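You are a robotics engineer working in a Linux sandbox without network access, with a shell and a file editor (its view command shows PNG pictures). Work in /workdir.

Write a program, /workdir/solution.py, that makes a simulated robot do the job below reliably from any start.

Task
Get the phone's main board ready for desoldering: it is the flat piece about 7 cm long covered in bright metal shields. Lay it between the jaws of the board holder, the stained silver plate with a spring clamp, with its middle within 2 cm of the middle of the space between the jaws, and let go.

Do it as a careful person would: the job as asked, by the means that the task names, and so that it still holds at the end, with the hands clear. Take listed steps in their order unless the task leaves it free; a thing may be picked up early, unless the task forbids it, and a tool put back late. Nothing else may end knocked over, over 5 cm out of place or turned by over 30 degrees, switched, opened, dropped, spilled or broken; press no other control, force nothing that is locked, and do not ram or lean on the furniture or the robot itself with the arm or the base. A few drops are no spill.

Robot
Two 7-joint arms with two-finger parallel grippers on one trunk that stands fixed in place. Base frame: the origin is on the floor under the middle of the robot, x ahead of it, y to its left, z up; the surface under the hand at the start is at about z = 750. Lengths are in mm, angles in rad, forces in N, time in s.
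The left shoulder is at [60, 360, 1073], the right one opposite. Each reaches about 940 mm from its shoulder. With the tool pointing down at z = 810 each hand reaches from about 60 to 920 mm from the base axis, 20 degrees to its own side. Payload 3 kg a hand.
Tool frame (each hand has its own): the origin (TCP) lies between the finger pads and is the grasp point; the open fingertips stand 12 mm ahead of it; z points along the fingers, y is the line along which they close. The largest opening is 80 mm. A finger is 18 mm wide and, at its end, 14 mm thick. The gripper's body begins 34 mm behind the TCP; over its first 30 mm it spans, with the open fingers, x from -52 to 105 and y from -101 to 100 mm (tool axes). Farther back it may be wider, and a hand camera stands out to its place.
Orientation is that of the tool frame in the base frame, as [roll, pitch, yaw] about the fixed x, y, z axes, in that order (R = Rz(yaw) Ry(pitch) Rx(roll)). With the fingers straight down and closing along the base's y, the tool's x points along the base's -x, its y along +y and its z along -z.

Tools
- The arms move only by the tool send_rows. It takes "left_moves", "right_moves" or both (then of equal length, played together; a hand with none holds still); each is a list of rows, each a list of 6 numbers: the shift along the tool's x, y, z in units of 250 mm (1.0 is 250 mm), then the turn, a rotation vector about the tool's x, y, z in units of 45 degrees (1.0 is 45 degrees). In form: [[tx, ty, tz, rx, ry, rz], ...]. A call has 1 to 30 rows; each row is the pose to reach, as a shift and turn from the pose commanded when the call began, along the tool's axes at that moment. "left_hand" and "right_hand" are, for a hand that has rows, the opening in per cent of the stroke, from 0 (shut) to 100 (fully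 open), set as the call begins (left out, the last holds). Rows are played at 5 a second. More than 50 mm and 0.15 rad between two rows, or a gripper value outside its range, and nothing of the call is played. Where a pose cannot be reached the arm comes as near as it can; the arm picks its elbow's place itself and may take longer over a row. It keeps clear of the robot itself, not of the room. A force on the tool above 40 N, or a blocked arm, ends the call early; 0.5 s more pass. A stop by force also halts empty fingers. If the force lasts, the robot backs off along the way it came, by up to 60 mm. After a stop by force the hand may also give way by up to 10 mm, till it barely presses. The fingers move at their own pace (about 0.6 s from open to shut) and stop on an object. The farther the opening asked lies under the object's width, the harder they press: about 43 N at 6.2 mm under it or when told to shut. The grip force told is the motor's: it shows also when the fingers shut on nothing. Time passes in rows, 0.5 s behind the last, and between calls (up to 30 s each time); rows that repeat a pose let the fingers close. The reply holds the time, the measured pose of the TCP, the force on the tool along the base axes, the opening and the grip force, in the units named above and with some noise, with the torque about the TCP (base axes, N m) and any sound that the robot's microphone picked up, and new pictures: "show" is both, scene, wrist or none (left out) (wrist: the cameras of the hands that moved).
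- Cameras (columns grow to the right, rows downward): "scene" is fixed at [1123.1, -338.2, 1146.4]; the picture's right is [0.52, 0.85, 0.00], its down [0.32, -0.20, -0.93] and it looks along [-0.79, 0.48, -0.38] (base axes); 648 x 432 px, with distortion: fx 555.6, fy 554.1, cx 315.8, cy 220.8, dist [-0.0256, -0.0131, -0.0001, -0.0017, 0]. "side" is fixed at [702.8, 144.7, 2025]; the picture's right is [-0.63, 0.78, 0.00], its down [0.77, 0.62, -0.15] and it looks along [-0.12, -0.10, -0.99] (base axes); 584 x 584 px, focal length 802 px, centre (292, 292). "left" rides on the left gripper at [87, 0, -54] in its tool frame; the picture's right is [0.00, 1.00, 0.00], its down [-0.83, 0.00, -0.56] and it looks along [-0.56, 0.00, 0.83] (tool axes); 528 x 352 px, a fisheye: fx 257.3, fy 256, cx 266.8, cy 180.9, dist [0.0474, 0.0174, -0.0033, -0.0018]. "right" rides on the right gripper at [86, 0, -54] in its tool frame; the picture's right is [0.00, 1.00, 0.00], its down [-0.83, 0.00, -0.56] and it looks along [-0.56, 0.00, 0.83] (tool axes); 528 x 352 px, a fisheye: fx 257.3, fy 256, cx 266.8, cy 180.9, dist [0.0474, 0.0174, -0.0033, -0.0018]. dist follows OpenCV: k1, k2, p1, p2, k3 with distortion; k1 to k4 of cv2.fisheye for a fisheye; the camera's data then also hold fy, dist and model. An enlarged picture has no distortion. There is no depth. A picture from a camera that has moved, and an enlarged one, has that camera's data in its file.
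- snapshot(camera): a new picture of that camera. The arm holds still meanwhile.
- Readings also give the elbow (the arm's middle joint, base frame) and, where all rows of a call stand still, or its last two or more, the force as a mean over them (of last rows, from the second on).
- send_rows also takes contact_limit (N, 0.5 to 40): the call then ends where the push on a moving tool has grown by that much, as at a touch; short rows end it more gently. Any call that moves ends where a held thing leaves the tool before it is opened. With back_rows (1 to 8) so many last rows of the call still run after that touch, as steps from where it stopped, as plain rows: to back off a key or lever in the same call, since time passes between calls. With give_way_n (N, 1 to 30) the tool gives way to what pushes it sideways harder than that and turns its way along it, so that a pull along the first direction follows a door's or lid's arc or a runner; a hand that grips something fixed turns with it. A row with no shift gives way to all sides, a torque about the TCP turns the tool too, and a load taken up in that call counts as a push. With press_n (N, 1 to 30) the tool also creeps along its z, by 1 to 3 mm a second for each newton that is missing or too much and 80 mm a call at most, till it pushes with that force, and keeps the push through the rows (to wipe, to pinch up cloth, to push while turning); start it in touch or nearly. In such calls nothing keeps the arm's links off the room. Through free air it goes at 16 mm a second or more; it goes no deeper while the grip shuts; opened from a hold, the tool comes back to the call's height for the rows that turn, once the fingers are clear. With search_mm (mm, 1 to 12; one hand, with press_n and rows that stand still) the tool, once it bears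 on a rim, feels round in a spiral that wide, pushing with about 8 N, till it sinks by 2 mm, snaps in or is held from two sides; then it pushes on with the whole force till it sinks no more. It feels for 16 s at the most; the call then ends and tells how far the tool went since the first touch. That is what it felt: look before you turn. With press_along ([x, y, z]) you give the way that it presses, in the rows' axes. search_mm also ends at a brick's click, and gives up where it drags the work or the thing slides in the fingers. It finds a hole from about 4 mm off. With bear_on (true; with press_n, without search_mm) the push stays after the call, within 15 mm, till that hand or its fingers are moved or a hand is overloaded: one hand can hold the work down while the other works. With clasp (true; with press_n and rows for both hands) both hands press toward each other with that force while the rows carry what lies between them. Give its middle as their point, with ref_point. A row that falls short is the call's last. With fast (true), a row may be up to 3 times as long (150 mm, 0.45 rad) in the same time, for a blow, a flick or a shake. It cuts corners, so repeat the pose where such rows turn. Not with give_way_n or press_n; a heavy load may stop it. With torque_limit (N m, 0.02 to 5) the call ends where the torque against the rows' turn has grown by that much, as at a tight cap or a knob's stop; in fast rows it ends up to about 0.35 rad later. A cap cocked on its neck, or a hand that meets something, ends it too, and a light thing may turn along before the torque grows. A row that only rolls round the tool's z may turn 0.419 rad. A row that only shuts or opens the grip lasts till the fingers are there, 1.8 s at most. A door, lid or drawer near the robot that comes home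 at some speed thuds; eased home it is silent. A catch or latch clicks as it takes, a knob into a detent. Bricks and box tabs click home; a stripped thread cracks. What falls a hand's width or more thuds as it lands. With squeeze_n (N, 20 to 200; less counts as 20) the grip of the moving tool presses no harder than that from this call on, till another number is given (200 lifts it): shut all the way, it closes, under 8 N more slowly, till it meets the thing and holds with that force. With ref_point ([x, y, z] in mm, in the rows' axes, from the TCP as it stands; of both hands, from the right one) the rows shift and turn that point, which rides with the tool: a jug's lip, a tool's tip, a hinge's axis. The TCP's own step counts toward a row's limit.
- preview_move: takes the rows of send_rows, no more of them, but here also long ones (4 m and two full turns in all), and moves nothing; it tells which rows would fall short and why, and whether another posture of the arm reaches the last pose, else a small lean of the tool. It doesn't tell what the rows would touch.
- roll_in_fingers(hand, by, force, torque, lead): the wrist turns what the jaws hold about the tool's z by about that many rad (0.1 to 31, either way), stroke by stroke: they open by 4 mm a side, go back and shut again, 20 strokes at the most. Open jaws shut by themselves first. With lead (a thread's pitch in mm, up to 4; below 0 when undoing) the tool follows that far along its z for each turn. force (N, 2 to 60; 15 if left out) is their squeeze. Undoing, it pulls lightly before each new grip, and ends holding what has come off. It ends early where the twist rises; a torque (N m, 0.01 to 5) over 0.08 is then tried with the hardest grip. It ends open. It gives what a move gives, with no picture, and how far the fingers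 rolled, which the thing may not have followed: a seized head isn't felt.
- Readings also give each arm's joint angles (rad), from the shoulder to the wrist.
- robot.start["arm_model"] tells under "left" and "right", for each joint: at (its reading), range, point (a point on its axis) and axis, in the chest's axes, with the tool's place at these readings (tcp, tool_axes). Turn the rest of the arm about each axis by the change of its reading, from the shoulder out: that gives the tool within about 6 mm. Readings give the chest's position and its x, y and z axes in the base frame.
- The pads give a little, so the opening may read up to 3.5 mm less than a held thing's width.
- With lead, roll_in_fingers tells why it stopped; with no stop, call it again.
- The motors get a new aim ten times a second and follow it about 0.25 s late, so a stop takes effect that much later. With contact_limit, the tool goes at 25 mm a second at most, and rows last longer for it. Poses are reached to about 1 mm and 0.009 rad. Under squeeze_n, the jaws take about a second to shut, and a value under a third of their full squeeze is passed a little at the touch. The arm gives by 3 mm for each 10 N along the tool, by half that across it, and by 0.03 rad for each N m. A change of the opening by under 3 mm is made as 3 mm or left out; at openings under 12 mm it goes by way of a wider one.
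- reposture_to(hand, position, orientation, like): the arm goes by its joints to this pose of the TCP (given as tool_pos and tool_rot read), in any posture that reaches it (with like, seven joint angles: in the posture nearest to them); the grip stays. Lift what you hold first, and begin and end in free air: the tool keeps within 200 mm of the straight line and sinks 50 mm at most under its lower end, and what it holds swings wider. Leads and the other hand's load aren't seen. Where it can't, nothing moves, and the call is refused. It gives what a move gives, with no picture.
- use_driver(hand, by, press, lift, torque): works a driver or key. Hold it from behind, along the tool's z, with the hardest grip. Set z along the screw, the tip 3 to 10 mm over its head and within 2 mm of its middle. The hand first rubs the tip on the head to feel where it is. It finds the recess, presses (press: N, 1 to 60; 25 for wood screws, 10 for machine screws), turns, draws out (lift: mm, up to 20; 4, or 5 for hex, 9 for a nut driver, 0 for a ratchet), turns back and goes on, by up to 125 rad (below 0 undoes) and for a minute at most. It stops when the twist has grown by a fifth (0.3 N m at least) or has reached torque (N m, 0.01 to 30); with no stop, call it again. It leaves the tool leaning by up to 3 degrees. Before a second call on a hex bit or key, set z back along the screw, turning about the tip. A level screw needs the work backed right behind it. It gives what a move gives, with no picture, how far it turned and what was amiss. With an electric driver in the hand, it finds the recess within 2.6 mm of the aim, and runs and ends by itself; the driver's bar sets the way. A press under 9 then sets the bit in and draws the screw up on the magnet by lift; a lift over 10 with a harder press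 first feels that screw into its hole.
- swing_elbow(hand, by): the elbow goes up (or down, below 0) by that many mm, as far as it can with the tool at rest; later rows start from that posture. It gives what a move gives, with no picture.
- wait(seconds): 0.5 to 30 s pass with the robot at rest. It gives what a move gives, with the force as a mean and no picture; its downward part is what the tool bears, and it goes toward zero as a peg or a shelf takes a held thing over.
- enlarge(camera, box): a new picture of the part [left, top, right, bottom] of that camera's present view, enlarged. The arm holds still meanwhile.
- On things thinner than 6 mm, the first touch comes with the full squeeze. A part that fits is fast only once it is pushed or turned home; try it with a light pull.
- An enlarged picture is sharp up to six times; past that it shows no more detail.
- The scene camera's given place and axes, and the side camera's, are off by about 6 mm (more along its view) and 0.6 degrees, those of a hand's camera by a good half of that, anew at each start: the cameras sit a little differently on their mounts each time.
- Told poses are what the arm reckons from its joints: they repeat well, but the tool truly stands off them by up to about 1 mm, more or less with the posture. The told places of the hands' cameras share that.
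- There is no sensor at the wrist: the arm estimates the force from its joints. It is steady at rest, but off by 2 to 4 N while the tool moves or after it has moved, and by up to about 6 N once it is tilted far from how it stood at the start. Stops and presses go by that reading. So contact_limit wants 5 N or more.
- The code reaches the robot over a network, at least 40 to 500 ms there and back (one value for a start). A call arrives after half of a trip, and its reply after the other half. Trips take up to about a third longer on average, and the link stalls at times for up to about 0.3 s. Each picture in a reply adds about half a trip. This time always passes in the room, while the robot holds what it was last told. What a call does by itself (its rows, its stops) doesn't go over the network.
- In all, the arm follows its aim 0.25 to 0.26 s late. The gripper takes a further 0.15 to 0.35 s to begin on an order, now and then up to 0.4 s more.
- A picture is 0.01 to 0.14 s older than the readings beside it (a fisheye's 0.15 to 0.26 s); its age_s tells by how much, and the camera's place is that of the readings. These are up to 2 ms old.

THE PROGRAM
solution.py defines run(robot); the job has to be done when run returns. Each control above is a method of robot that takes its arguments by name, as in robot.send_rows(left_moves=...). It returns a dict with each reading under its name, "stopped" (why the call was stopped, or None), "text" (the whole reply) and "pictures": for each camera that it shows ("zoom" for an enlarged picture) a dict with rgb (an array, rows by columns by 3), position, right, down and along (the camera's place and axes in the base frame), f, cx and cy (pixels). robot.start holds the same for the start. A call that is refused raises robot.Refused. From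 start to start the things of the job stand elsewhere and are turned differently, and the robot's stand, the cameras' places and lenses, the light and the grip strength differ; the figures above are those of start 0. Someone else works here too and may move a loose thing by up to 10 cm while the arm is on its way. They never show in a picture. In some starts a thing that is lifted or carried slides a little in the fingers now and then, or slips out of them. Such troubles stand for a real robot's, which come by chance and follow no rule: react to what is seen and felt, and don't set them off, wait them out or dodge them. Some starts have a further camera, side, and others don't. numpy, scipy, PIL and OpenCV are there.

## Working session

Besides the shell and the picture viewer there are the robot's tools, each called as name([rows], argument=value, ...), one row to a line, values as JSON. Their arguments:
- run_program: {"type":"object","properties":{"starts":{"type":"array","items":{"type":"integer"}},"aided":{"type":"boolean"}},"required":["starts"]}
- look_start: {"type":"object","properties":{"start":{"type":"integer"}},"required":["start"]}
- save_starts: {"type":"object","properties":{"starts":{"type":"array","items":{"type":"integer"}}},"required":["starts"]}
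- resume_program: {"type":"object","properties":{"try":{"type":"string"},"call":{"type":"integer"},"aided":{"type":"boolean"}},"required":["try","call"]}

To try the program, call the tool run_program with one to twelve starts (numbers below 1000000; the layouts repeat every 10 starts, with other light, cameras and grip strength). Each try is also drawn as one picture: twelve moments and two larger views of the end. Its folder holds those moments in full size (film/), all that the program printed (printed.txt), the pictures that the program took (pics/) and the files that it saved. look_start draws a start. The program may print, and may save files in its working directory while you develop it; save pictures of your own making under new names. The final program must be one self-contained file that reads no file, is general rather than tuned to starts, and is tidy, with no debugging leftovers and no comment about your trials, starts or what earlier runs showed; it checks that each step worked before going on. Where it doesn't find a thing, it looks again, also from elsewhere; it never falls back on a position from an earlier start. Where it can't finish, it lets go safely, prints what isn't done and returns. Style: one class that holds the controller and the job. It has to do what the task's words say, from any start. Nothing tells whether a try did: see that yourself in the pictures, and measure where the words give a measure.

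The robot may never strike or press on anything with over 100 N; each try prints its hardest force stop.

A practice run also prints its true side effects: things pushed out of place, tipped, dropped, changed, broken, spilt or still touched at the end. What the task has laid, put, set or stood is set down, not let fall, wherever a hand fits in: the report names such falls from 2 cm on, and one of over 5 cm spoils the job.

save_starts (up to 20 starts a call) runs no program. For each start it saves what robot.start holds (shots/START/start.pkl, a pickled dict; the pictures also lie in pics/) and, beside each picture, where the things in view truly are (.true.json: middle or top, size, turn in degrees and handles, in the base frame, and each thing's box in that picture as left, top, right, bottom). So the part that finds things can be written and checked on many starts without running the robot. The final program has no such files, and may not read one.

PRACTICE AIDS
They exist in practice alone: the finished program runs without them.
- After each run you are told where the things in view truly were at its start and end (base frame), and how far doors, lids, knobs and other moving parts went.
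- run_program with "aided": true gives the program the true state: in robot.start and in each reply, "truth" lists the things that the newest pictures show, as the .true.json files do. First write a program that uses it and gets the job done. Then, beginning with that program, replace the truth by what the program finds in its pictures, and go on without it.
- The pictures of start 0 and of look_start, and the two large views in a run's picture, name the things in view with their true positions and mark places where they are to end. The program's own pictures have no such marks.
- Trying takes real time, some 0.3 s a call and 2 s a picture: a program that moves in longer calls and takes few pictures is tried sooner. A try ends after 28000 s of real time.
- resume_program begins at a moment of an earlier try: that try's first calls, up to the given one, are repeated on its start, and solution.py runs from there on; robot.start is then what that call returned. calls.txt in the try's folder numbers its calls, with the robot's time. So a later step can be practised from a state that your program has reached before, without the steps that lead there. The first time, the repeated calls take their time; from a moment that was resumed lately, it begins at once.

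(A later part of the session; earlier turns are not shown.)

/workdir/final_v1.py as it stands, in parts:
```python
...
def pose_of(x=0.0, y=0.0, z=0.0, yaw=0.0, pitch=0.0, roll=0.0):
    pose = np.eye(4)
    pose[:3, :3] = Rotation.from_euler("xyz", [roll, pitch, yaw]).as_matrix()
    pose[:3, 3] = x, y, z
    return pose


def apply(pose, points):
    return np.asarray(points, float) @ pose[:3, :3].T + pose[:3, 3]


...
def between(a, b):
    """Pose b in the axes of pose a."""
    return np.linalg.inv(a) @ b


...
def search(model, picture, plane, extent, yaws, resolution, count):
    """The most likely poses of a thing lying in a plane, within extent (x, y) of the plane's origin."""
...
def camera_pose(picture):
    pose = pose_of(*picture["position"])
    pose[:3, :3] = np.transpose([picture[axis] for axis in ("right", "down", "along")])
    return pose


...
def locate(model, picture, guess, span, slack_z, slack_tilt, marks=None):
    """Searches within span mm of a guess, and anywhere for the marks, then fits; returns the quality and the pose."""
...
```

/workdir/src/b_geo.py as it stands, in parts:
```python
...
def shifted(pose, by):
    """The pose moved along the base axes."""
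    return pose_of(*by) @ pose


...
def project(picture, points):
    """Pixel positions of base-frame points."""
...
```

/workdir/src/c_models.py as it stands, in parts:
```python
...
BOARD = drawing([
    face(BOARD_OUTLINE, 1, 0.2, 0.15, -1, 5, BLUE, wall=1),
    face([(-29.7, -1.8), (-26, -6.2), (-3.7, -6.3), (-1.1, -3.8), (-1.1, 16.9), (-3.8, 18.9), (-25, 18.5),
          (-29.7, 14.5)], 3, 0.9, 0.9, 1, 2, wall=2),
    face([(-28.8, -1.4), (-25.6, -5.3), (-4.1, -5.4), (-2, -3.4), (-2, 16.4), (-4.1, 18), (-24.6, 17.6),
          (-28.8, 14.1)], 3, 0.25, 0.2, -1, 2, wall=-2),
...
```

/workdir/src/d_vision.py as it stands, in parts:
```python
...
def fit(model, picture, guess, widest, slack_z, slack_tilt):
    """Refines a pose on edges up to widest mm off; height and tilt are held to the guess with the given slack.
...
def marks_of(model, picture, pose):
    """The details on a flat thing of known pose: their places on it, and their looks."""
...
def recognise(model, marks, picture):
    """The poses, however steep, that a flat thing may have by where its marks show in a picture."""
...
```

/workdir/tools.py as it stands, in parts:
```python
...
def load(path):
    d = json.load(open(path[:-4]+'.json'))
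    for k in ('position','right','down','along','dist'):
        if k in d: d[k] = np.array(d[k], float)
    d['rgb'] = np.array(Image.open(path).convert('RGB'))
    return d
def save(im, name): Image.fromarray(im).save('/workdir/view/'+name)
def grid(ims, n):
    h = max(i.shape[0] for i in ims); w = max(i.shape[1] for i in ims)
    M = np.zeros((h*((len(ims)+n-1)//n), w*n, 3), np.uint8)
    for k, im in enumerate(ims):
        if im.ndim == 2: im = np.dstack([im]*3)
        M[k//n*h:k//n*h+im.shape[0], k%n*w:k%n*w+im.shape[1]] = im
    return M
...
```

View /workdir/view/m1.png

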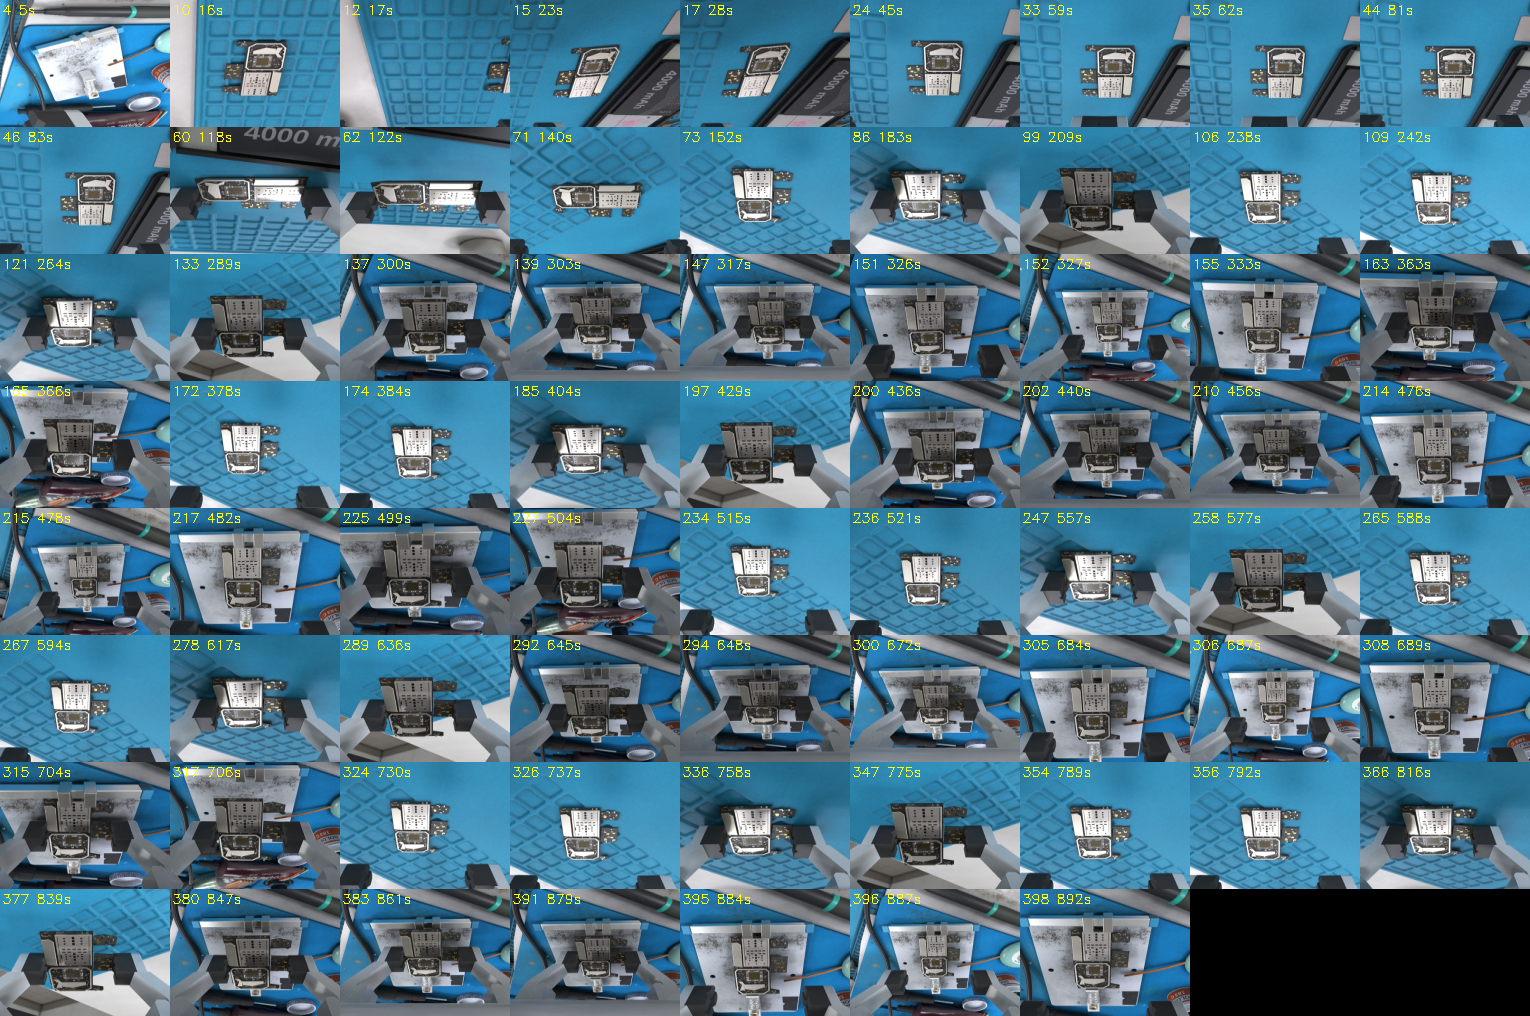

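View /workdir/view/m2.png

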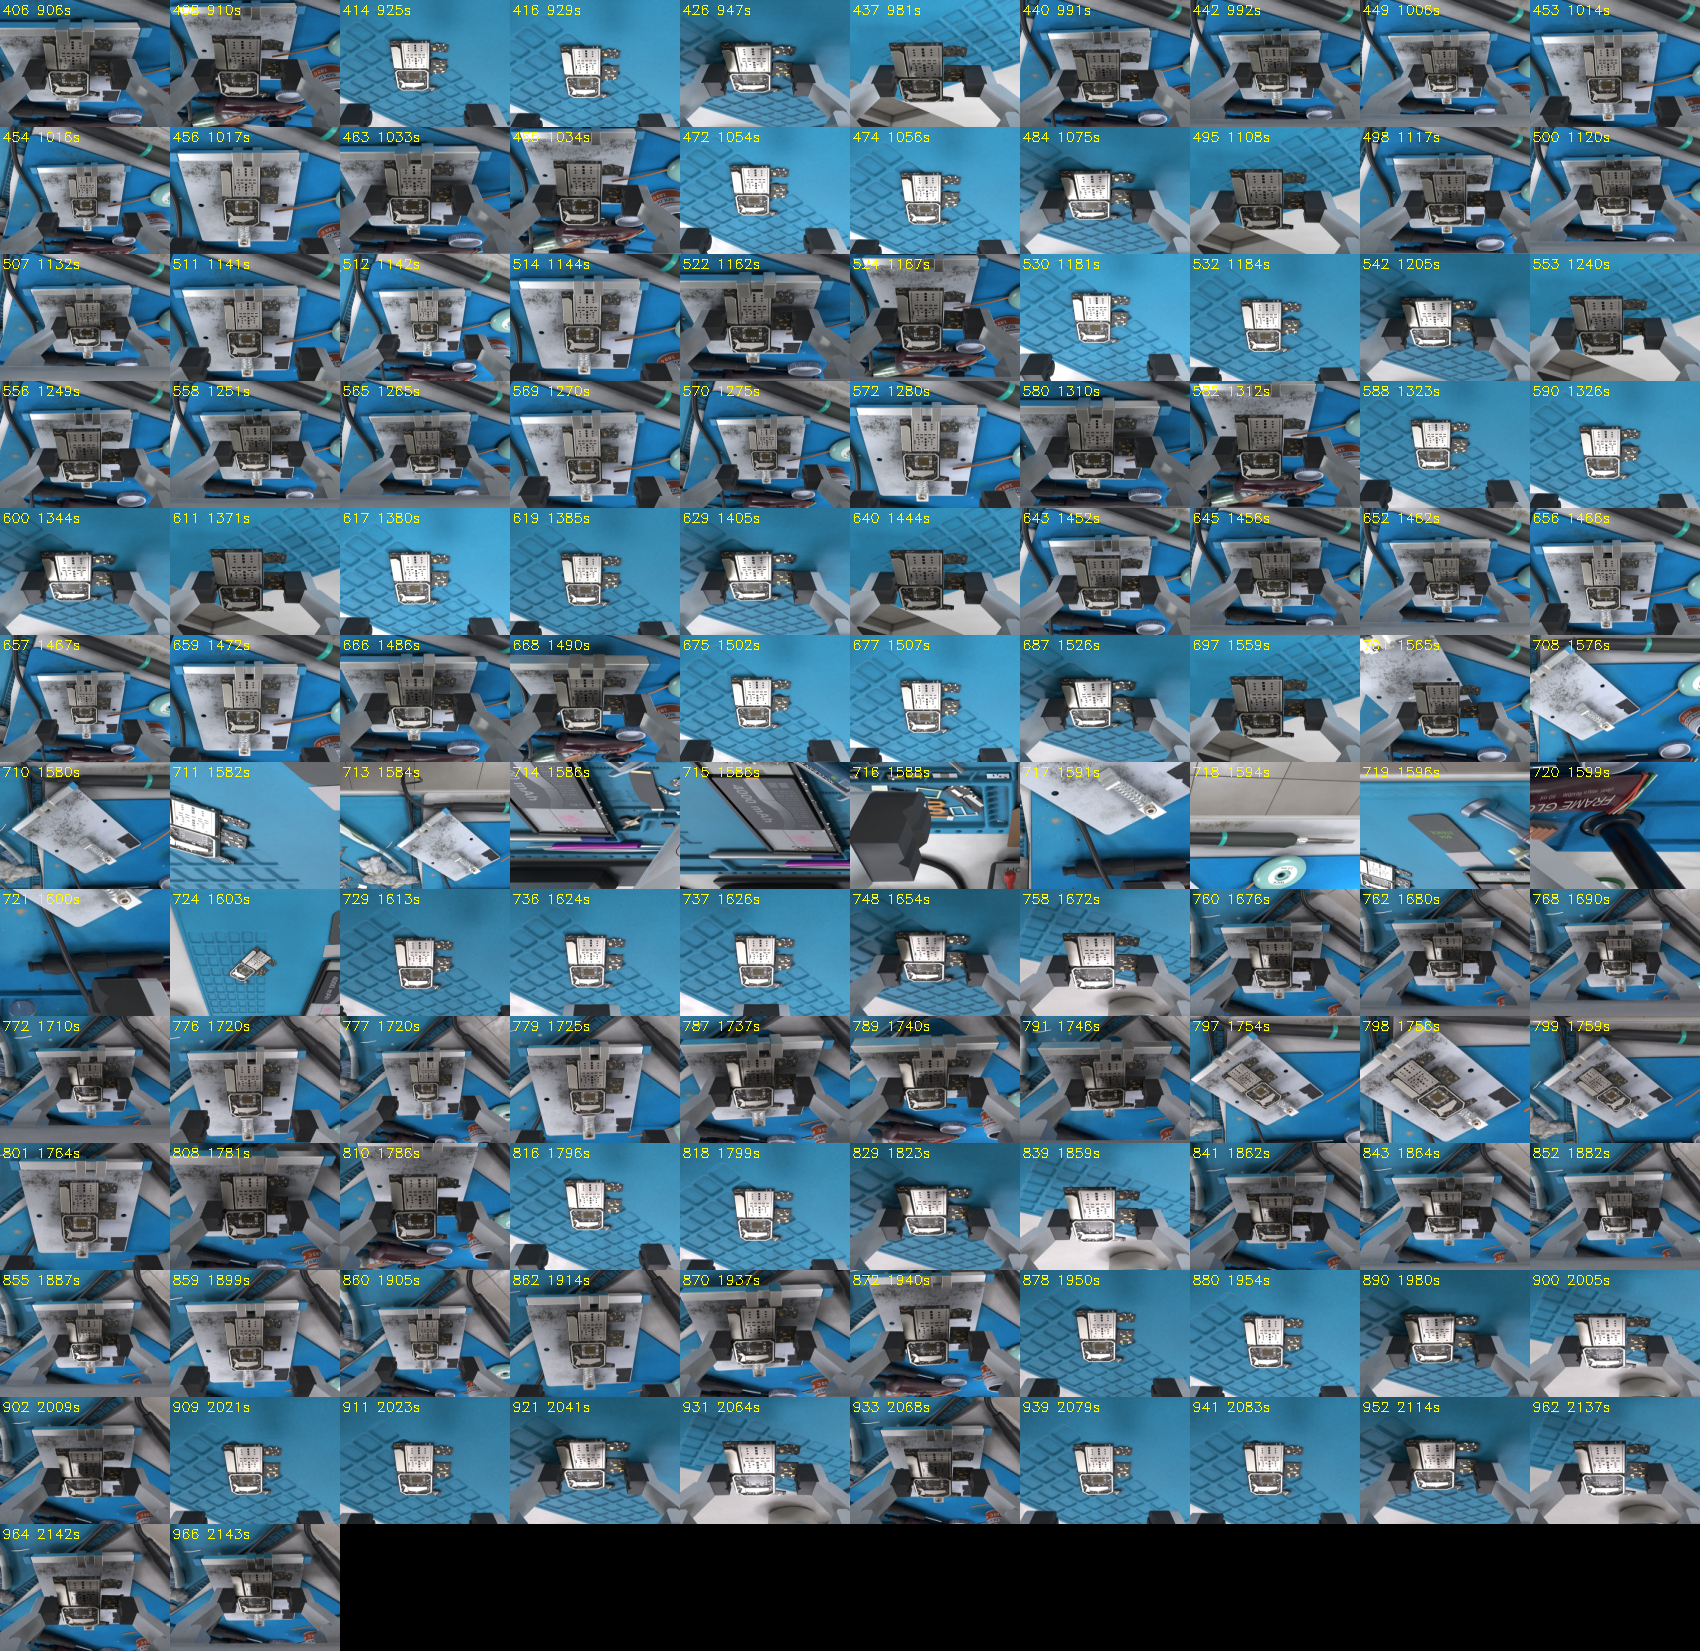

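```bash
cd /workdir; cat tools.py; cat > off.py <<'E'
import sys,glob,json,cv2,numpy as np
import final_v1 as S
from tools import load
run=sys.argv[1]
def fmt(v):
    r = S.Rotation.from_matrix(v[:3, :3]).as_euler('xyz', degrees=True)
    return f"[{v[0,3]:.1f} {v[1,3]:.1f} {v[2,3]:.1f} y{r[2]:.1f} p{r[1]:.1f} r{r[0]:.1f}]"
H=S.pose_of(543,265,765,np.radians(26))
for k in map(int,sys.argv[2].split(',')):
    p=load(f'runs/{run}/pics/{k:03d}_zoom.png')
    p={a:(np.array(b) if isinstance(b,list) else b) for a,b in p.items()}
    q,h=S.locate(S.HOLDER,p,H,20,6,0.005)
    if q>0.35: H=h
    best=max((S.locate(S.BOARD,p,H@S.pose_of(0,0,7.8+dz,yaw,pitch),10,6,0.1) for yaw in (0,np.pi) for dz,pitch in ((0,0),(6,0.1),(6,-0.1))),key=lambda f:f[0])
    b=S.between(H,best[1])
    ends=S.apply(b,[(-30.9,6,0),(30.9,6,0)])
    print(k,f'{q:.2f}',fmt(h),f'{best[0]:.2f}',fmt(b),ends[:,[0,2]].round(1).tolist())
E
python off.py 043_start11502 137,139,147,151,152,155,200,202,210,214,215,217,292,294,300,305,306,308,391,395,396,398,449,453,454,456,507,511,512,514,565,569,570,572,652,656,657,659
```

```text
import json, numpy as np, cv2
from PIL import Image
def load(path):
    d = json.load(open(path[:-4]+'.json'))
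    for k in ('position','right','down','along','dist'):
        if k in d: d[k] = np.array(d[k], float)
    d['rgb'] = np.array(Image.open(path).convert('RGB'))
    return d
def save(im, name): Image.fromarray(im).save('/workdir/view/'+name)
def grid(ims, n):
    h = max(i.shape[0] for i in ims); w = max(i.shape[1] for i in ims)
    M = np.zeros((h*((len(ims)+n-1)//n), w*n, 3), np.uint8)
    for k, im in enumerate(ims):
        if im.ndim == 2: im = np.dstack([im]*3)
        M[k//n*h:k//n*h+im.shape[0], k%n*w:k%n*w+im.shape[1]] = im
    return M
GOAL={0:(543,265),1:(543,165),2:(543,265),3:(543,215),4:(543,215),5:(493,215),6:(543,165),7:(543,215),8:(543,215),9:(543,265)}
BOARD_XY={0:(612,-195),1:(588,-278),2:(607,-195),3:(584,-218),4:(581,-258),5:(543,-255),6:(609,-259),7:(617,-266),8:(616,-245),9:(587,-168)}
137 0.59 [544.0 261.2 763.8 y25.5 p0.2 r0.1] 0.21 [6.6 6.2 7.4 y179.1 p2.2 r0.4] [[37.4, 8.6], [-24.4, 6.3]]
139 0.64 [543.9 261.5 764.1 y25.5 p0.2 r0.1] 0.85 [-7.8 7.3 21.1 y-179.5 p2.0 r-0.2] [[23.2, 22.2], [-38.6, 20.0]]
147 0.69 [544.2 261.6 764.0 y25.5 p0.2 r0.1] 0.85 [1.7 8.3 14.7 y-177.9 p3.9 r-2.1] [[32.7, 16.6], [-28.9, 12.4]]
151 0.79 [543.9 261.3 764.1 y25.5 p0.2 r0.1] 0.86 [0.8 8.5 12.3 y-177.7 p8.1 r-0.4] [[31.6, 16.6], [-29.5, 7.9]]
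152 0.84 [543.9 261.3 764.1 y25.5 p0.2 r-0.0] 0.87 [0.9 8.4 12.2 y-177.7 p8.1 r-0.3] [[31.7, 16.6], [-29.4, 7.8]]
155 0.87 [544.0 261.6 764.2 y25.5 p0.2 r0.1] 0.85 [0.8 8.4 12.3 y-177.7 p8.5 r-0.2] [[31.6, 16.9], [-29.4, 7.7]]
200 0.61 [544.0 261.3 763.8 y25.5 p0.2 r0.0] 0.22 [-6.8 0.8 21.8 y0.2 p9.9 r1.7] [[-37.2, 27.3], [23.7, 16.6]]
202 0.67 [544.0 261.3 764.1 y25.5 p0.2 r0.2] 0.83 [-5.4 6.3 21.3 y179.8 p1.4 r0.1] [[25.5, 22.1], [-36.3, 20.6]]
210 0.68 [543.9 261.4 764.1 y25.5 p0.2 r0.1] 0.84 [2.8 6.8 14.0 y179.9 p4.6 r0.1] [[33.6, 16.5], [-28.0, 11.5]]
214 0.80 [543.9 261.3 764.4 y25.5 p0.2 r0.0] 0.87 [2.9 6.6 8.7 y179.7 p16.6 r-0.3] [[32.5, 17.5], [-26.7, -0.2]]
215 0.82 [544.0 261.3 764.3 y25.5 p0.2 r-0.0] 0.88 [2.9 6.6 8.7 y179.7 p16.7 r-0.5] [[32.5, 17.6], [-26.7, -0.2]]
217 0.88 [544.0 261.5 764.2 y25.5 p0.2 r0.1] 0.91 [2.9 6.6 8.7 y179.7 p16.7 r-0.3] [[32.5, 17.5], [-26.7, -0.2]]
292 0.55 [544.1 261.4 764.1 y25.5 p0.2 r0.1] 0.26 [7.2 6.2 11.1 y179.7 p-1.6 r-0.8] [[38.1, 10.1], [-23.7, 11.9]]
294 0.64 [543.8 261.2 764.0 y25.5 p0.2 r0.2] 0.82 [-6.0 6.4 19.3 y179.7 p1.0 r0.0] [[24.9, 19.9], [-36.9, 18.8]]
300 0.68 [544.3 261.5 764.1 y25.5 p0.2 r0.1] 0.83 [3.2 6.7 11.5 y179.6 p0.9 r-0.2] [[34.1, 11.9], [-27.7, 11.0]]
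305 0.79 [544.9 262.3 764.1 y25.2 p0.2 r0.0] 0.86 [2.4 6.5 7.0 y-179.9 p10.5 r-0.3] [[32.8, 12.6], [-27.9, 1.4]]
306 0.83 [544.9 262.2 764.1 y25.2 p0.2 r-0.0] 0.87 [2.4 6.5 7.1 y-179.9 p10.5 r-0.3] [[32.8, 12.6], [-28.0, 1.4]]
308 0.86 [544.8 262.0 764.3 y25.3 p0.3 r0.2] 0.87 [2.4 6.6 7.0 y-179.9 p10.4 r-0.1] [[32.8, 12.6], [-28.0, 1.5]]
391 0.69 [544.6 262.1 764.0 y25.2 p0.2 r0.1] 0.84 [2.9 7.5 11.3 y-179.8 p1.5 r-0.4] [[33.8, 12.1], [-28.0, 10.4]]
395 0.79 [545.2 262.3 764.3 y25.2 p0.2 r0.1] 0.86 [2.6 7.0 7.2 y-179.8 p10.2 r-0.1] [[33.0, 12.7], [-27.8, 1.7]]
396 0.83 [545.3 262.3 764.2 y25.2 p0.2 r0.0] 0.87 [2.4 7.0 7.4 y-179.8 p10.1 r-0.3] [[32.8, 12.8], [-28.0, 2.0]]
398 0.85 [545.1 262.3 764.2 y25.2 p0.2 r-0.1] 0.88 [2.5 7.0 7.3 y-179.8 p10.3 r-0.1] [[33.0, 12.8], [-27.9, 1.8]]
449 0.69 [544.9 261.7 764.0 y25.7 p0.2 r0.2] 0.83 [2.7 6.3 13.3 y179.7 p5.6 r0.5] [[33.4, 16.3], [-28.1, 10.3]]
453 0.80 [544.8 261.9 764.5 y25.8 p0.2 r0.2] 0.87 [2.8 6.7 8.7 y179.9 p16.6 r-0.2] [[32.4, 17.6], [-26.8, -0.1]]
454 0.84 [544.7 261.9 764.5 y25.7 p0.2 r0.0] 0.88 [2.8 6.6 8.7 y179.9 p16.5 r-0.2] [[32.4, 17.5], [-26.8, -0.1]]
456 0.85 [544.4 261.9 764.4 y25.7 p0.3 r0.1] 0.90 [2.8 6.6 8.7 y179.9 p16.8 r-0.3] [[32.4, 17.6], [-26.8, -0.2]]
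507 0.68 [545.0 261.9 764.0 y25.7 p0.2 r0.1] 0.84 [3.3 6.9 12.6 y-179.9 p7.2 r-0.1] [[34.0, 16.4], [-27.3, 8.7]]
511 0.79 [542.8 261.0 764.3 y25.7 p0.2 r0.0] 0.87 [2.3 7.0 8.7 y-179.8 p16.5 r-0.2] [[31.9, 17.4], [-27.3, -0.1]]
512 0.82 [543.0 261.2 764.2 y25.7 p0.2 r0.0] 0.88 [2.3 7.0 8.6 y-179.9 p16.5 r-0.2] [[31.9, 17.4], [-27.3, -0.2]]
514 0.86 [543.3 261.3 764.4 y25.7 p0.2 r0.0] 0.88 [2.2 7.0 8.6 y-179.8 p16.6 r-0.3] [[31.9, 17.4], [-27.4, -0.2]]
565 0.67 [543.1 261.0 764.0 y25.7 p0.2 r0.2] 0.84 [2.7 7.4 13.8 y-179.9 p4.9 r-0.1] [[33.5, 16.4], [-28.1, 11.1]]
569 0.79 [540.5 260.3 764.1 y25.6 p0.2 r0.1] 0.87 [2.9 7.3 8.7 y-179.7 p16.7 r-0.2] [[32.6, 17.6], [-26.6, -0.2]]
570 0.83 [540.6 260.4 764.0 y25.6 p0.2 r0.1] 0.88 [2.8 7.3 8.8 y-179.7 p16.6 r-0.3] [[32.5, 17.6], [-26.8, -0.1]]
572 0.86 [540.7 260.4 764.2 y25.6 p0.2 r0.1] 0.89 [2.9 7.3 8.7 y-179.7 p16.6 r-0.2] [[32.6, 17.6], [-26.7, -0.1]]
652 0.65 [540.9 260.2 764.2 y25.6 p0.2 r0.1] 0.84 [3.2 7.0 14.0 y-179.9 p4.2 r0.2] [[34.0, 16.3], [-27.6, 11.8]]
656 0.80 [540.8 260.1 764.3 y25.6 p0.2 r0.1] 0.85 [-0.2 6.9 12.2 y-179.9 p7.9 r-0.6] [[30.4, 16.4], [-30.8, 7.9]]
657 0.85 [540.9 260.0 764.3 y25.6 p0.2 r0.0] 0.87 [-0.3 6.9 12.3 y-179.9 p7.8 r-0.4] [[30.3, 16.4], [-30.9, 8.0]]
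659 0.87 [540.7 260.2 764.3 y25.6 p0.2 r0.1] 0.87 [-0.2 6.9 12.2 y-179.9 p8.0 r-0.1] [[30.4, 16.5], [-30.8, 7.9]]
```

```bash
cd /workdir; cat > off2.py <<'E'
import sys,glob,json,cv2,numpy as np,pickle
import final_v1 as S
from tools import load
run='043_start11502'
def fmt(v):
    r = S.Rotation.from_matrix(v[:3, :3]).as_euler('xyz', degrees=True)
    return f"[{v[0,3]:.1f} {v[1,3]:.1f} {v[2,3]:.1f} y{r[2]:.1f} p{r[1]:.1f} r{r[0]:.1f}]"
st=pickle.load(open('shots/11502/start.pkl','rb'))
def hand0(h):
    roll,pitch,yaw=st[f'{h}_tool_rot']; return S.pose_of(*st[f'{h}_tool_pos'],yaw,pitch,roll)@S.FINGERS_DOWN
C=S.between(hand0('right'),S.camera_pose(st['pictures']['right']))
print('cam',fmt(C))
for k in map(int,sys.argv[1].split(',')):
    p=load(f'runs/{run}/pics/{k:03d}_zoom.png')
    hand=S.camera_pose(p)@np.linalg.inv(C)
    if k in (17,24,33,35,44,46,71,73,106,109):
        g=S.search(S.BOARD,p,S.pose_of(*hand[:2,3],753),(120,120),S.ALL_YAWS,1.5,1)[0][1]
        q,b=S.locate(S.BOARD,p,g,10,6,0.1); print(k,'hand',fmt(hand),f'{q:.2f}',fmt(b)); continue
    fits=[S.locate(S.BOARD,p,hand@S.pose_of(0,0,z,yaw,pitch),10,6,0.1) for yaw in (np.pi,) for z in (-12,-6,0) for pitch in (-0.1,0.1)]
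    q,b=max(fits,key=lambda f:f[0])
    print(k,'hand',fmt(hand),f'{q:.2f}',fmt(S.between(hand,b)))
E
ls shots | head -50 | tr '\n' ' '
```

```text
0 1 10 11 12 13 14 15 16 17 18 19 2 3 33 4 5 6 7 8 9 
```

save_starts(starts=[11502])

```text
shots/11502: start.pkl, pics/000_scene.true.json, pics/000_right.true.json, pics/000_left.true.json, pics/000_side.true.json
```

```bash
cd /workdir; python off2.py 17,24,33,35,44,46,71,73,86,99,106,109,121,133,137,139,147,185,197,200,202,210,278,289,292,294,300; sed -n 22,48p runs/043_start11502/calls.txt | tr '\n' ';'
```

```text
cam [-86.6 0.7 53.7 y90.0 p0.0 r145.7]
17 hand [613.8 -197.8 820.2 y0.0 p-0.0 r0.0] 0.87 [602.6 -105.0 751.3 y7.2 p-0.8 r-0.7]
24 hand [604.7 -105.3 817.9 y7.5 p0.0 r0.0] 0.92 [598.0 -107.9 753.4 y7.3 p0.5 r-0.4]
33 hand [600.4 -108.3 819.4 y7.5 p-0.0 r0.1] 0.91 [597.8 -107.9 753.2 y7.3 p0.5 r-0.2]
35 hand [600.4 -108.4 819.4 y7.5 p-0.0 r0.1] 0.92 [597.7 -108.0 753.2 y7.3 p0.5 r-0.4]
44 hand [600.2 -108.5 816.7 y7.3 p0.1 r-0.2] 0.91 [597.8 -107.7 753.2 y7.3 p0.5 r-0.5]
46 hand [600.1 -108.4 819.1 y7.3 p0.1 r-0.2] 0.92 [597.7 -107.7 753.2 y7.3 p0.5 r-0.2]
71 hand [574.4 -154.0 816.2 y49.7 p0.1 r-0.0] 0.84 [577.5 -155.7 752.8 y139.7 p0.0 r0.4]
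73 hand [575.1 -154.4 819.0 y-40.0 p0.0 r0.1] 0.82 [572.8 -155.0 752.9 y139.8 p-0.5 r-0.4]
86 hand [569.8 -153.5 764.8 y-40.0 p0.0 r0.1] 0.74 [4.0 -2.6 -12.5 y-179.4 p-0.3 r-0.3]
99 hand [573.6 -153.2 805.5 y-127.7 p-0.0 r0.2] 0.86 [2.2 -2.6 -6.7 y-179.1 p11.3 r0.1]
106 hand [573.1 -153.7 816.7 y-40.4 p0.1 r-0.3] 0.81 [573.0 -157.2 753.2 y140.5 p-0.5 r-0.4]
109 hand [573.2 -153.8 819.1 y-39.5 p-0.0 r0.2] 0.81 [573.1 -157.4 752.7 y140.5 p-0.4 r-0.3]
121 hand [573.4 -154.0 765.0 y-39.6 p0.0 r0.0] 0.72 [2.9 -2.7 -12.1 y-179.8 p-0.5 r-0.1]
133 hand [573.9 -153.6 805.4 y-128.1 p0.2 r-0.1] 0.86 [1.4 -2.6 -6.9 y-178.7 p10.5 r0.1]
137 hand [530.9 262.3 805.9 y26.7 p9.0 r3.1] 0.84 [1.4 -2.6 -6.9 y-178.8 p10.5 r-0.1]
139 hand [532.5 266.9 792.3 y24.8 p8.7 r0.2] 0.84 [1.3 -2.6 -6.9 y-178.8 p10.4 r-0.0]
147 hand [541.1 271.7 785.5 y26.9 p9.1 r2.3] 0.83 [1.2 -2.6 -6.6 y-178.8 p12.7 r0.1]
185 hand [574.3 -154.9 764.9 y-40.0 p0.0 r0.1] 0.73 [3.0 -2.6 -12.1 y-179.3 p-0.5 r-0.5]
197 hand [574.0 -153.1 805.9 y-128.1 p0.0 r-0.0] 0.86 [1.7 -2.6 -6.9 y-178.9 p10.3 r0.3]
200 hand [534.3 266.7 804.7 y26.7 p9.2 r3.0] 0.83 [1.7 -2.6 -6.9 y-178.9 p10.2 r0.2]
202 hand [535.0 266.7 792.5 y24.2 p9.1 r-0.1] 0.81 [1.6 -2.6 -6.8 y-178.9 p10.2 r-0.1]
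210 hand [542.2 270.9 784.5 y24.2 p8.9 r-0.1] 0.82 [1.4 -2.6 -6.3 y-178.8 p13.3 r0.1]
278 hand [573.3 -153.8 764.9 y-39.4 p0.0 r0.1] 0.74 [2.1 -2.6 -12.4 y-179.2 p-0.2 r-0.2]
289 hand [573.1 -153.6 805.5 y-128.0 p-0.0 r0.4] 0.86 [0.8 -2.6 -7.1 y-178.7 p7.8 r-0.0]
292 hand [535.0 266.4 802.9 y23.9 p6.6 r-0.4] 0.84 [0.8 -2.6 -7.1 y-178.7 p7.7 r-0.2]
294 hand [534.8 266.8 790.5 y24.0 p6.9 r-0.1] 0.82 [0.7 -2.6 -7.1 y-178.7 p7.8 r-0.1]
300 hand [543.5 271.4 782.7 y23.9 p6.8 r-0.2] 0.82 [0.7 -2.6 -7.0 y-178.8 p7.6 r-0.3]
22 41.9 s send_rows;23 43.2 s send_rows;24 44.7 s send_rows;25 46.7 s send_rows;26 47.0 s enlarge;27 47.8 s enlarge;28 50.1 s send_rows;29 52.6 s send_rows;30 54.1 s send_rows;31 55.5 s send_rows;32 56.9 s send_rows;33 59.0 s send_rows;34 59.4 s enlarge;35 61.7 s send_rows;36 62.0 s enlarge;37 66.5 s send_rows;38 68.9 s send_rows;39 71.8 s send_rows;40 73.3 s send_rows;41 74.7 s send_rows;42 77.1 s send_rows;43 78.5 s send_rows;44 81.2 s send_rows;45 82.6 s send_rows;46 82.9 s enlarge;47 85.5 s send_rows;48 85.9 s enlarge;
```

```bash
cd /workdir; cat > off3.py <<'E'
exec(open('off2.py').read().split('for k in map')[0])
def pic(k):
    p=load(f'runs/{run}/pics/{k:03d}_zoom.png'); return p,S.camera_pose(p)@np.linalg.inv(C)
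for seq in ((121,133,137,139,147),(185,197,200,202,210),(278,289,292,294,300)):
    g=S.pose_of(3,-2.6,-12.2,np.pi)
    for k in seq:
        p,hand=pic(k)
        q,b=S.locate(S.BOARD,p,hand@g,10,2,0.1); g=S.between(hand,b)
        print(k,f'{q:.2f}',fmt(g))
E
python off3.py
```

```text
cam [-86.6 0.7 53.7 y90.0 p0.0 r145.7]
121 0.72 [2.8 -2.7 -12.1 y-179.8 p-0.5 r-0.2]
133 0.37 [0.4 -2.5 -10.4 y-178.7 p0.3 r-0.1]
137 0.42 [0.2 -2.6 -9.5 y-178.8 p1.6 r0.1]
139 0.41 [0.6 -2.5 -9.8 y-178.7 p1.9 r-0.3]
147 0.43 [0.1 -2.6 -9.4 y-179.0 p3.3 r0.9]
185 0.73 [3.0 -2.6 -12.1 y-179.3 p-0.5 r-0.5]
197 0.38 [0.8 -2.5 -10.3 y-178.8 p0.7 r-0.1]
200 0.41 [0.8 -2.5 -9.7 y-178.8 p1.7 r0.0]
202 0.41 [1.1 -2.6 -9.9 y-178.9 p1.9 r-0.0]
210 0.45 [0.5 -2.6 -9.3 y-179.0 p4.0 r0.9]
278 0.74 [2.1 -2.6 -12.4 y-179.2 p-0.2 r-0.2]
289 0.43 [-0.4 -2.5 -9.5 y-178.8 p-0.4 r-0.1]
292 0.43 [-0.6 -2.5 -9.3 y-178.8 p-0.3 r0.1]
294 0.42 [-0.3 -2.5 -9.6 y-178.8 p-0.2 r0.2]
300 0.44 [-0.4 -2.6 -9.5 y-178.8 p-0.1 r-0.1]
```

```bash
cd /workdir; ls -la runs/*/locate.pkl | awk '{print $NF}' | cut -d/ -f2 | cut -d_ -f1 | sort | uniq -c | tr '\n' ' '; nproc; cat > g1.py <<'E'
import glob,pickle,cv2,numpy as np,sys
from multiprocessing import Pool
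import final_v1 as S
cv2.setNumThreads(1)
def items(f):
    out=[]
    with open(f,'rb') as h:
        while True:
            try: out.append(pickle.load(h))
            except EOFError: return out
def job(f):
    res=[]
    for i,(m,p,png,guess,a,r) in enumerate(items(f)):
        if m!='BOARD' or a[1]!=2: continue
        p=dict(p,rgb=cv2.imdecode(png,1))
        fits=[r]+[S.locate(S.BOARD,p,guess@S.pose_of(0,0,z,0,pitch),10,6,0.1) for z,pitch in ((0,0),(5,0.15),(5,-0.15),(0,0.2),(0,-0.2),(-4,0))]
        q,b=max(fits,key=lambda f:f[0])
        res.append((f,i,r[0],q,S.between(r[1],b),S.between(guess,b),[x[0] for x in fits]))
    return res
if __name__=='__main__':
    fs=[f for f in sorted(glob.glob('runs/*/locate.pkl')) if int(f[5:8])>=int(sys.argv[1])]
    R=sum(Pool().map(job,fs,1),[])
    pickle.dump(R,open('g1.pkl','wb')); print(len(R))
E
time OMP_NUM_THREADS=1 timeout 570 python g1.py 38
```

```text
      6 010       4 011       8 012       2 013       2 014       2 015       1 016       8 017       2 018       4 019       3 020       4 021       4 022       8 023       1 024       3 025       2 026       4 027       1 028       1 030      10 031       3 032       2 033       2 034       2 035       7 036       3 037       3 038       7 039       6 040       2 044 2
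243
real	3m43.575s
user	7m6.208s
sys	0m8.322s
```

```bash
cd /workdir; cat > g2.py <<'E'
import pickle,numpy as np, final_v1 as S
def fmt(v):
    r = S.Rotation.from_matrix(v[:3, :3]).as_euler('xyz', degrees=True)
    return f"[{v[0,3]:.1f} {v[1,3]:.1f} {v[2,3]:.1f} y{r[2]:.1f} p{r[1]:.1f} r{r[0]:.1f}]"
R=pickle.load(open('g1.pkl','rb'))
print(np.histogram([r[2] for r in R],np.arange(0,1.01,.1))[0]); print(np.histogram([r[3] for r in R],np.arange(0,1.01,.1))[0])
for f,i,q0,q,d,g,qs in R:
    if q-q0>0.06 or q<0.62: print(f[5:-11],i,f'{q0:.2f} {q:.2f}',fmt(d),fmt(g),np.round(qs,2)[1:])
E
python g2.py
```

```text
[  0   0   1   1   7   4   7 157  66   0]
[  0   0   0   2   4   6   6 155  70   0]
039_start24 9 0.55 0.55 [-0.0 -0.0 0.0 y-0.0 p0.0 r0.0] [4.9 -1.2 2.2 y1.5 p-1.3 r-2.3] [0.55 0.24 0.3  0.2  0.55 0.19]
039_start24 14 0.24 0.31 [10.7 -0.2 1.2 y0.9 p10.8 r-0.6] [-0.5 -5.5 2.0 y0.1 p9.5 r-2.3] [0.24 0.31 0.16 0.3  0.18 0.3 ]
039_start35 9 0.57 0.57 [0.0 0.0 0.0 y-0.0 p0.0 r0.0] [-0.1 -1.4 3.2 y0.9 p-1.7 r0.5] [0.57 0.21 0.25 0.19 0.27 0.2 ]
039_start41 16 0.39 0.39 [0.0 -0.0 0.0 y-0.0 p-0.0 r0.0] [0.6 1.6 -0.5 y1.4 p-0.4 r0.6] [0.39 0.32 0.18 0.18 0.2  0.39]
039_start41 17 0.50 0.50 [0.0 -0.0 -0.0 y0.0 p-0.0 r-0.1] [0.4 1.7 3.5 y1.5 p-1.3 r0.3] [0.5  0.25 0.5  0.21 0.5  0.2 ]
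039_start42 14 0.62 0.62 [0.0 0.0 0.0 y0.0 p0.0 r-0.0] [0.8 -0.8 -0.2 y0.4 p-0.4 r1.2] [0.62 0.61 0.27 0.25 0.27 0.62]
039_start48 9 0.40 0.76 [0.5 -0.0 0.2 y-0.0 p-1.6 r-0.5] [5.1 -0.6 2.8 y1.4 p-4.1 r0.2] [0.4  0.28 0.76 0.23 0.76 0.25]
040_start10 57 0.60 0.60 [-0.0 0.0 -0.0 y0.0 p0.0 r0.0] [1.1 0.7 0.3 y1.5 p-0.5 r1.2] [0.6  0.39 0.25 0.22 0.24 0.58]
040_start41 34 0.47 0.47 [0.0 0.0 -0.0 y-0.0 p0.0 r0.0] [-0.0 -1.1 -0.4 y0.4 p-0.3 r-1.1] [0.47 0.47 0.19 0.2  0.26 0.47]
040_start41 36 0.43 0.43 [0.0 -0.0 -0.0 y0.0 p0.0 r0.0] [0.0 -0.9 -0.3 y0.5 p-0.2 r0.8] [0.43 0.41 0.23 0.22 0.23 0.43]
040_start41 38 0.48 0.48 [-0.0 -0.0 0.0 y-0.0 p0.0 r-0.0] [0.2 -1.9 -0.3 y0.4 p-0.1 r-1.2] [0.48 0.46 0.14 0.22 0.22 0.47]
044_start7066 9 0.52 0.53 [0.0 -0.0 -0.0 y-0.0 p-0.0 r0.1] [-1.1 0.5 3.9 y0.3 p3.0 r2.2] [0.51 0.52 0.23 0.21 0.22 0.53]
044_start7066 10 0.55 0.57 [-0.0 -0.0 0.0 y0.0 p-0.0 r-0.0] [1.0 -1.0 0.5 y-0.0 p-0.2 r0.1] [0.55 0.55 0.2  0.2  0.25 0.57]
044_start7066 12 0.49 0.51 [0.0 0.0 -0.0 y0.0 p-0.0 r0.1] [0.3 -0.0 -0.3 y0.0 p-0.1 r-0.1] [0.49 0.46 0.19 0.27 0.19 0.51]
044_start7066 14 0.43 0.45 [-0.0 -0.0 0.0 y-0.0 p-0.0 r-0.0] [0.2 0.4 -0.1 y-0.0 p0.0 r0.4] [0.43 0.39 0.2  0.23 0.18 0.45]
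```

```bash
cd /workdir; cat > g3.py <<'E'
import sys
from g1 import *
from tools import grid,save
def overlay(p,pose,size=520):
    im=p['rgb'].copy(); s=size/im.shape[1]; im=cv2.resize(im,None,fx=s,fy=s)
    for f in S.BOARD['faces'][:8]:
        if f['reach']:
            px=S.project(p,S.apply(pose,np.c_[f['outline'],np.full(len(f['outline']),f['z'])]))*s
            cv2.polylines(im,[np.round(px*8).astype(np.int32)],True,(255,0,0),1,cv2.LINE_AA,3)
    return im
if __name__=='__main__':
    ims=[]
    for a in sys.argv[1:]:
        r,i=a.split(':'); m,p,png,guess,a,res=items(f'runs/{r}/locate.pkl')[int(i)]
        p=dict(p,rgb=cv2.imdecode(png,1)); ims.append(overlay(p,res[1]))
    save(grid(ims,3),'a.png')
E
python g3.py 044_start7066:9 044_start7066:14 040_start41:36 039_start41:16 039_start24:9 039_start24:14; grep -E "grip|both" runs/044_start7066/notes.txt | cut -c1-170
```

```text
40.7 r grip 0.62 [-1.4 -0.4 -12.9 y0.4 p-0.3 r-0.8]  B[610.0, -259.0, 755.0] y-89.0 t0 [753.0, 756.0]
64.7 r grip 0.64 [-2.9 -0.1 -12.7 y0.1 p-0.6 r-0.3]  B[611.0, -265.0, 755.0] y-90.0 t0 [753.0, 756.0]
93.7 r grip 0.52 [-4.1 0.5 -8.8 y0.4 p2.5 r1.9]  B[538.0, -241.0, 799.0] y-159.0 t3 [796.0, 803.0]
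99.7 r grip 0.55 [-3.1 -0.4 -8.4 y0.3 p2.3 r2.0]  B[536.0, 157.0, 800.0] y-65.0 t6 [795.0, 805.0] H[560.0, 173.0, 769.0] y-64.0 jaw -3.0
99.7 r both [-9.9 -4.7 33.9 y-0.5 p6.7 r-0.1] [20.8 -5.  30.3] 
102.4 r grip 0.49 [-2.9 -0.4 -8.7 y0.3 p2.2 r1.8]  B[538.0, 158.0, 785.0] y-65.0 t6 [780.0, 790.0] H[560.0, 173.0, 769.0] y-64.0 jaw -3.0
102.4 r both [-7.6 -4.0 19.3 y-0.5 p6.6 r-0.5] [23.1 -4.2 15.8] 
111.3 r grip 0.43 [-2.7 -0.0 -8.8 y0.3 p2.2 r2.2]  B[547.0, 162.0, 777.0] y-65.0 t7 [772.0, 782.0] H[560.0, 174.0, 769.0] y-64.0 jaw 1.2
111.3 r both [1.7 -4.1 10.9 y0.1 p7.0 r0.2] [32.3 -4.1  7.1] 
```

View /workdir/view/a.png

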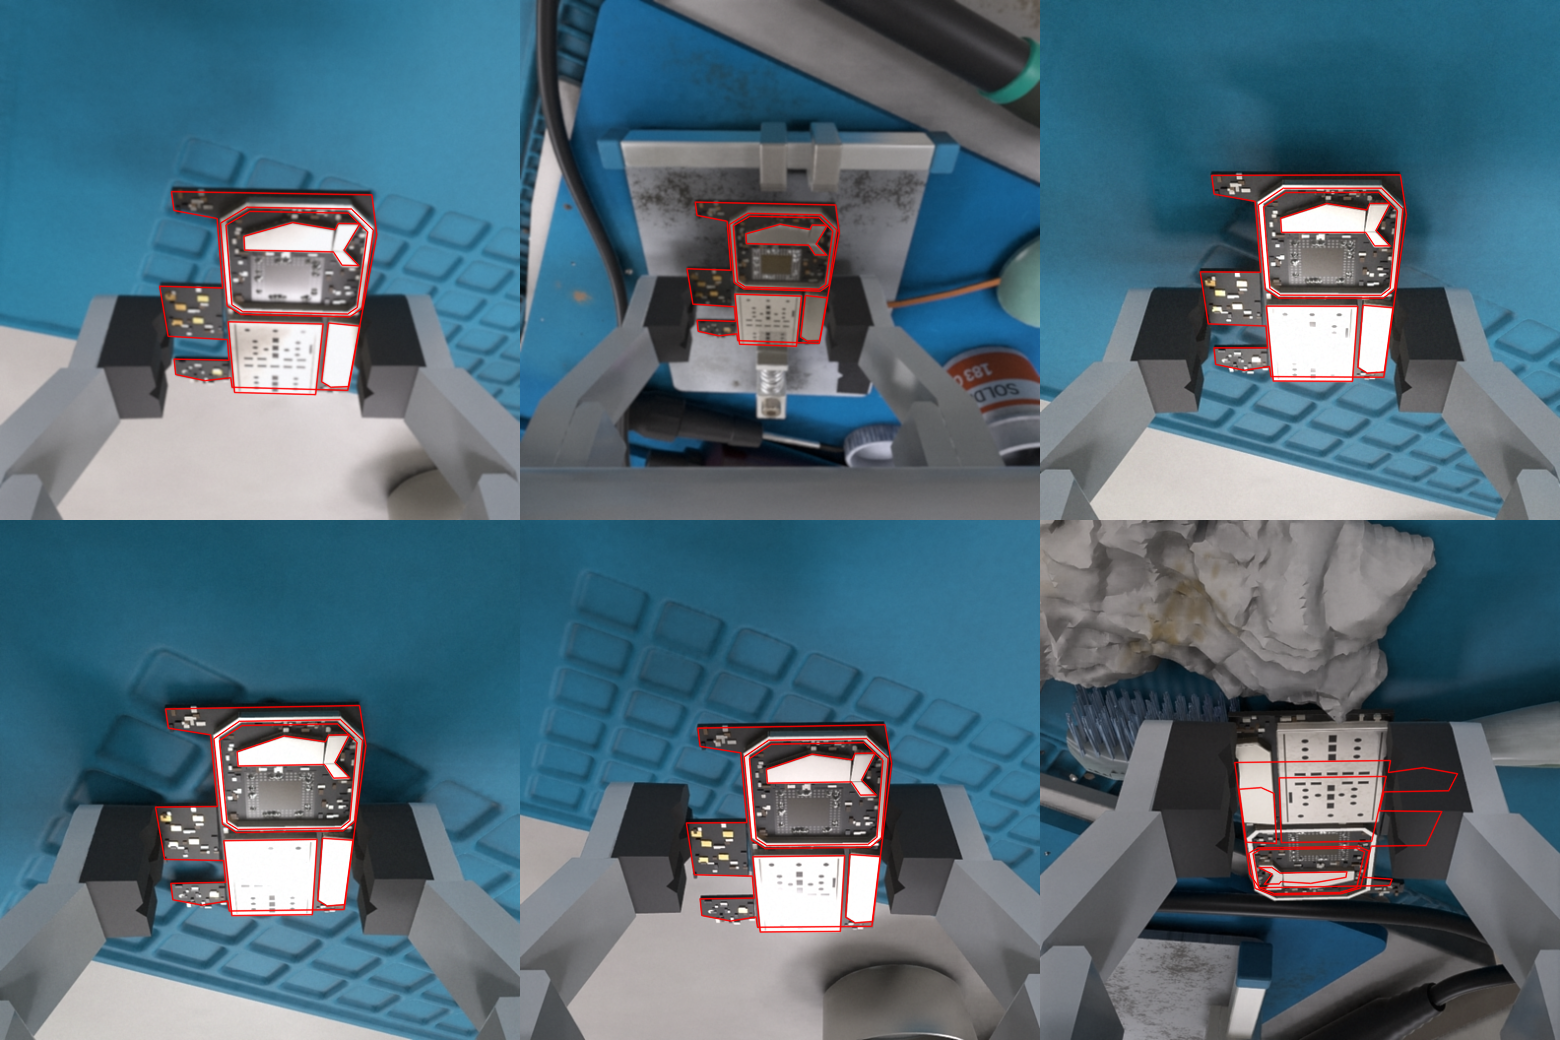

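```bash
cd /workdir; cat > g4.py <<'E'
from g1 import *
import time
def variants(model,p,guess,marks):
    out={}
    t=time.process_time()
    base=S.locate(model,p,guess,10,2,0.1); out['old']=base
    t1=time.process_time()
    mk=[S.fit(model,p,pose,3,6,0.2) for pose in S.recognise(model,marks,p)]
    out['marks']=max([base]+mk,key=lambda f:f[0])
    t2=time.process_time()
    ray=p['position']-base[1][:3,3]; ray/=np.linalg.norm(ray)
    for name,w in (('near2',2),('near4',4)):
        fits=[S.fit(model,p,S.shifted(base[1],dz*ray)@S.pose_of(pitch=a),w,6,0.1) for dz in (-4,0,4) for a in (-0.15,0.15)]
        out[name]=max([base]+fits,key=lambda f:f[0])
    t3=time.process_time()
    fits=[S.locate(model,p,guess@S.pose_of(z=z,pitch=a),10,6,0.1) for z,a in ((4,0),(4,0.17),(4,-0.17))]
    out['grid']=max([base]+fits,key=lambda f:f[0])
    t4=time.process_time()
    out['marks+near4']=max(out['marks'],out['near4'],key=lambda f:f[0])
    out['marks+grid']=max(out['marks'],out['grid'],key=lambda f:f[0])
    return out,(t1-t,t2-t1,t3-t2,t4-t3)
def job(f):
    I=items(f); rng=np.random.default_rng(len(I)); res=[]
    im=lambda it: dict(it[1],rgb=cv2.imdecode(it[2],1))
    first=[it for it in I if it[0]=='BOARD' and it[4][1]==6 and it[5][0]>0.45 and np.linalg.norm(it[1]['position']-it[5][1][:3,3])<165]
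    if not first: return []
    marks=S.marks_of(S.BOARD,im(first[0]),first[0][5][1])
    G=[it for it in I if it[0]=='BOARD' and it[4][1]==2 and it[5][0]>0.45]
    for j in rng.permutation(len(G))[:4]:
        it=G[j]; true=it[5][1]
        guess=true@S.pose_of(rng.uniform(-4,4),0,rng.uniform(-6,1),0,rng.uniform(-.22,.22))
        out,t=variants(S.BOARD,im(it),guess,marks)
        res.append(({k:(v[0],np.abs(S.apply(S.between(true,v[1]),[(30,0,0),(-30,0,0)])-[(30,0,0),(-30,0,0)]).max()) for k,v in out.items()},t,it[5][0]))
    return res
if __name__=='__main__':
    fs=[f for f in sorted(glob.glob('runs/*/locate.pkl')) if int(f[5:8])>=36]
    R=sum(Pool().map(job,fs,1),[]); pickle.dump(R,open('g4.pkl','wb'))
    print(len(R),np.mean([r[1] for r in R],0))
    for k in R[0][0]: print(k,'right',sum(r[0][k][1]<1.2 for r in R),'wrong accepted',sum(r[0][k][1]>=1.2 and r[0][k][0]>0.4 for r in R))
E
time OMP_NUM_THREADS=1 timeout 570 python g4.py
```

```text
108 [0.29488021 0.2392672  1.01652489 0.88423843]
old right 54 wrong accepted 9
marks right 106 wrong accepted 1
near2 right 81 wrong accepted 5
near4 right 94 wrong accepted 0
grid right 108 wrong accepted 0
marks+near4 right 108 wrong accepted 0
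marks+grid right 108 wrong accepted 0
real	2m19.326s
user	4m25.761s
sys	0m0.434s
```

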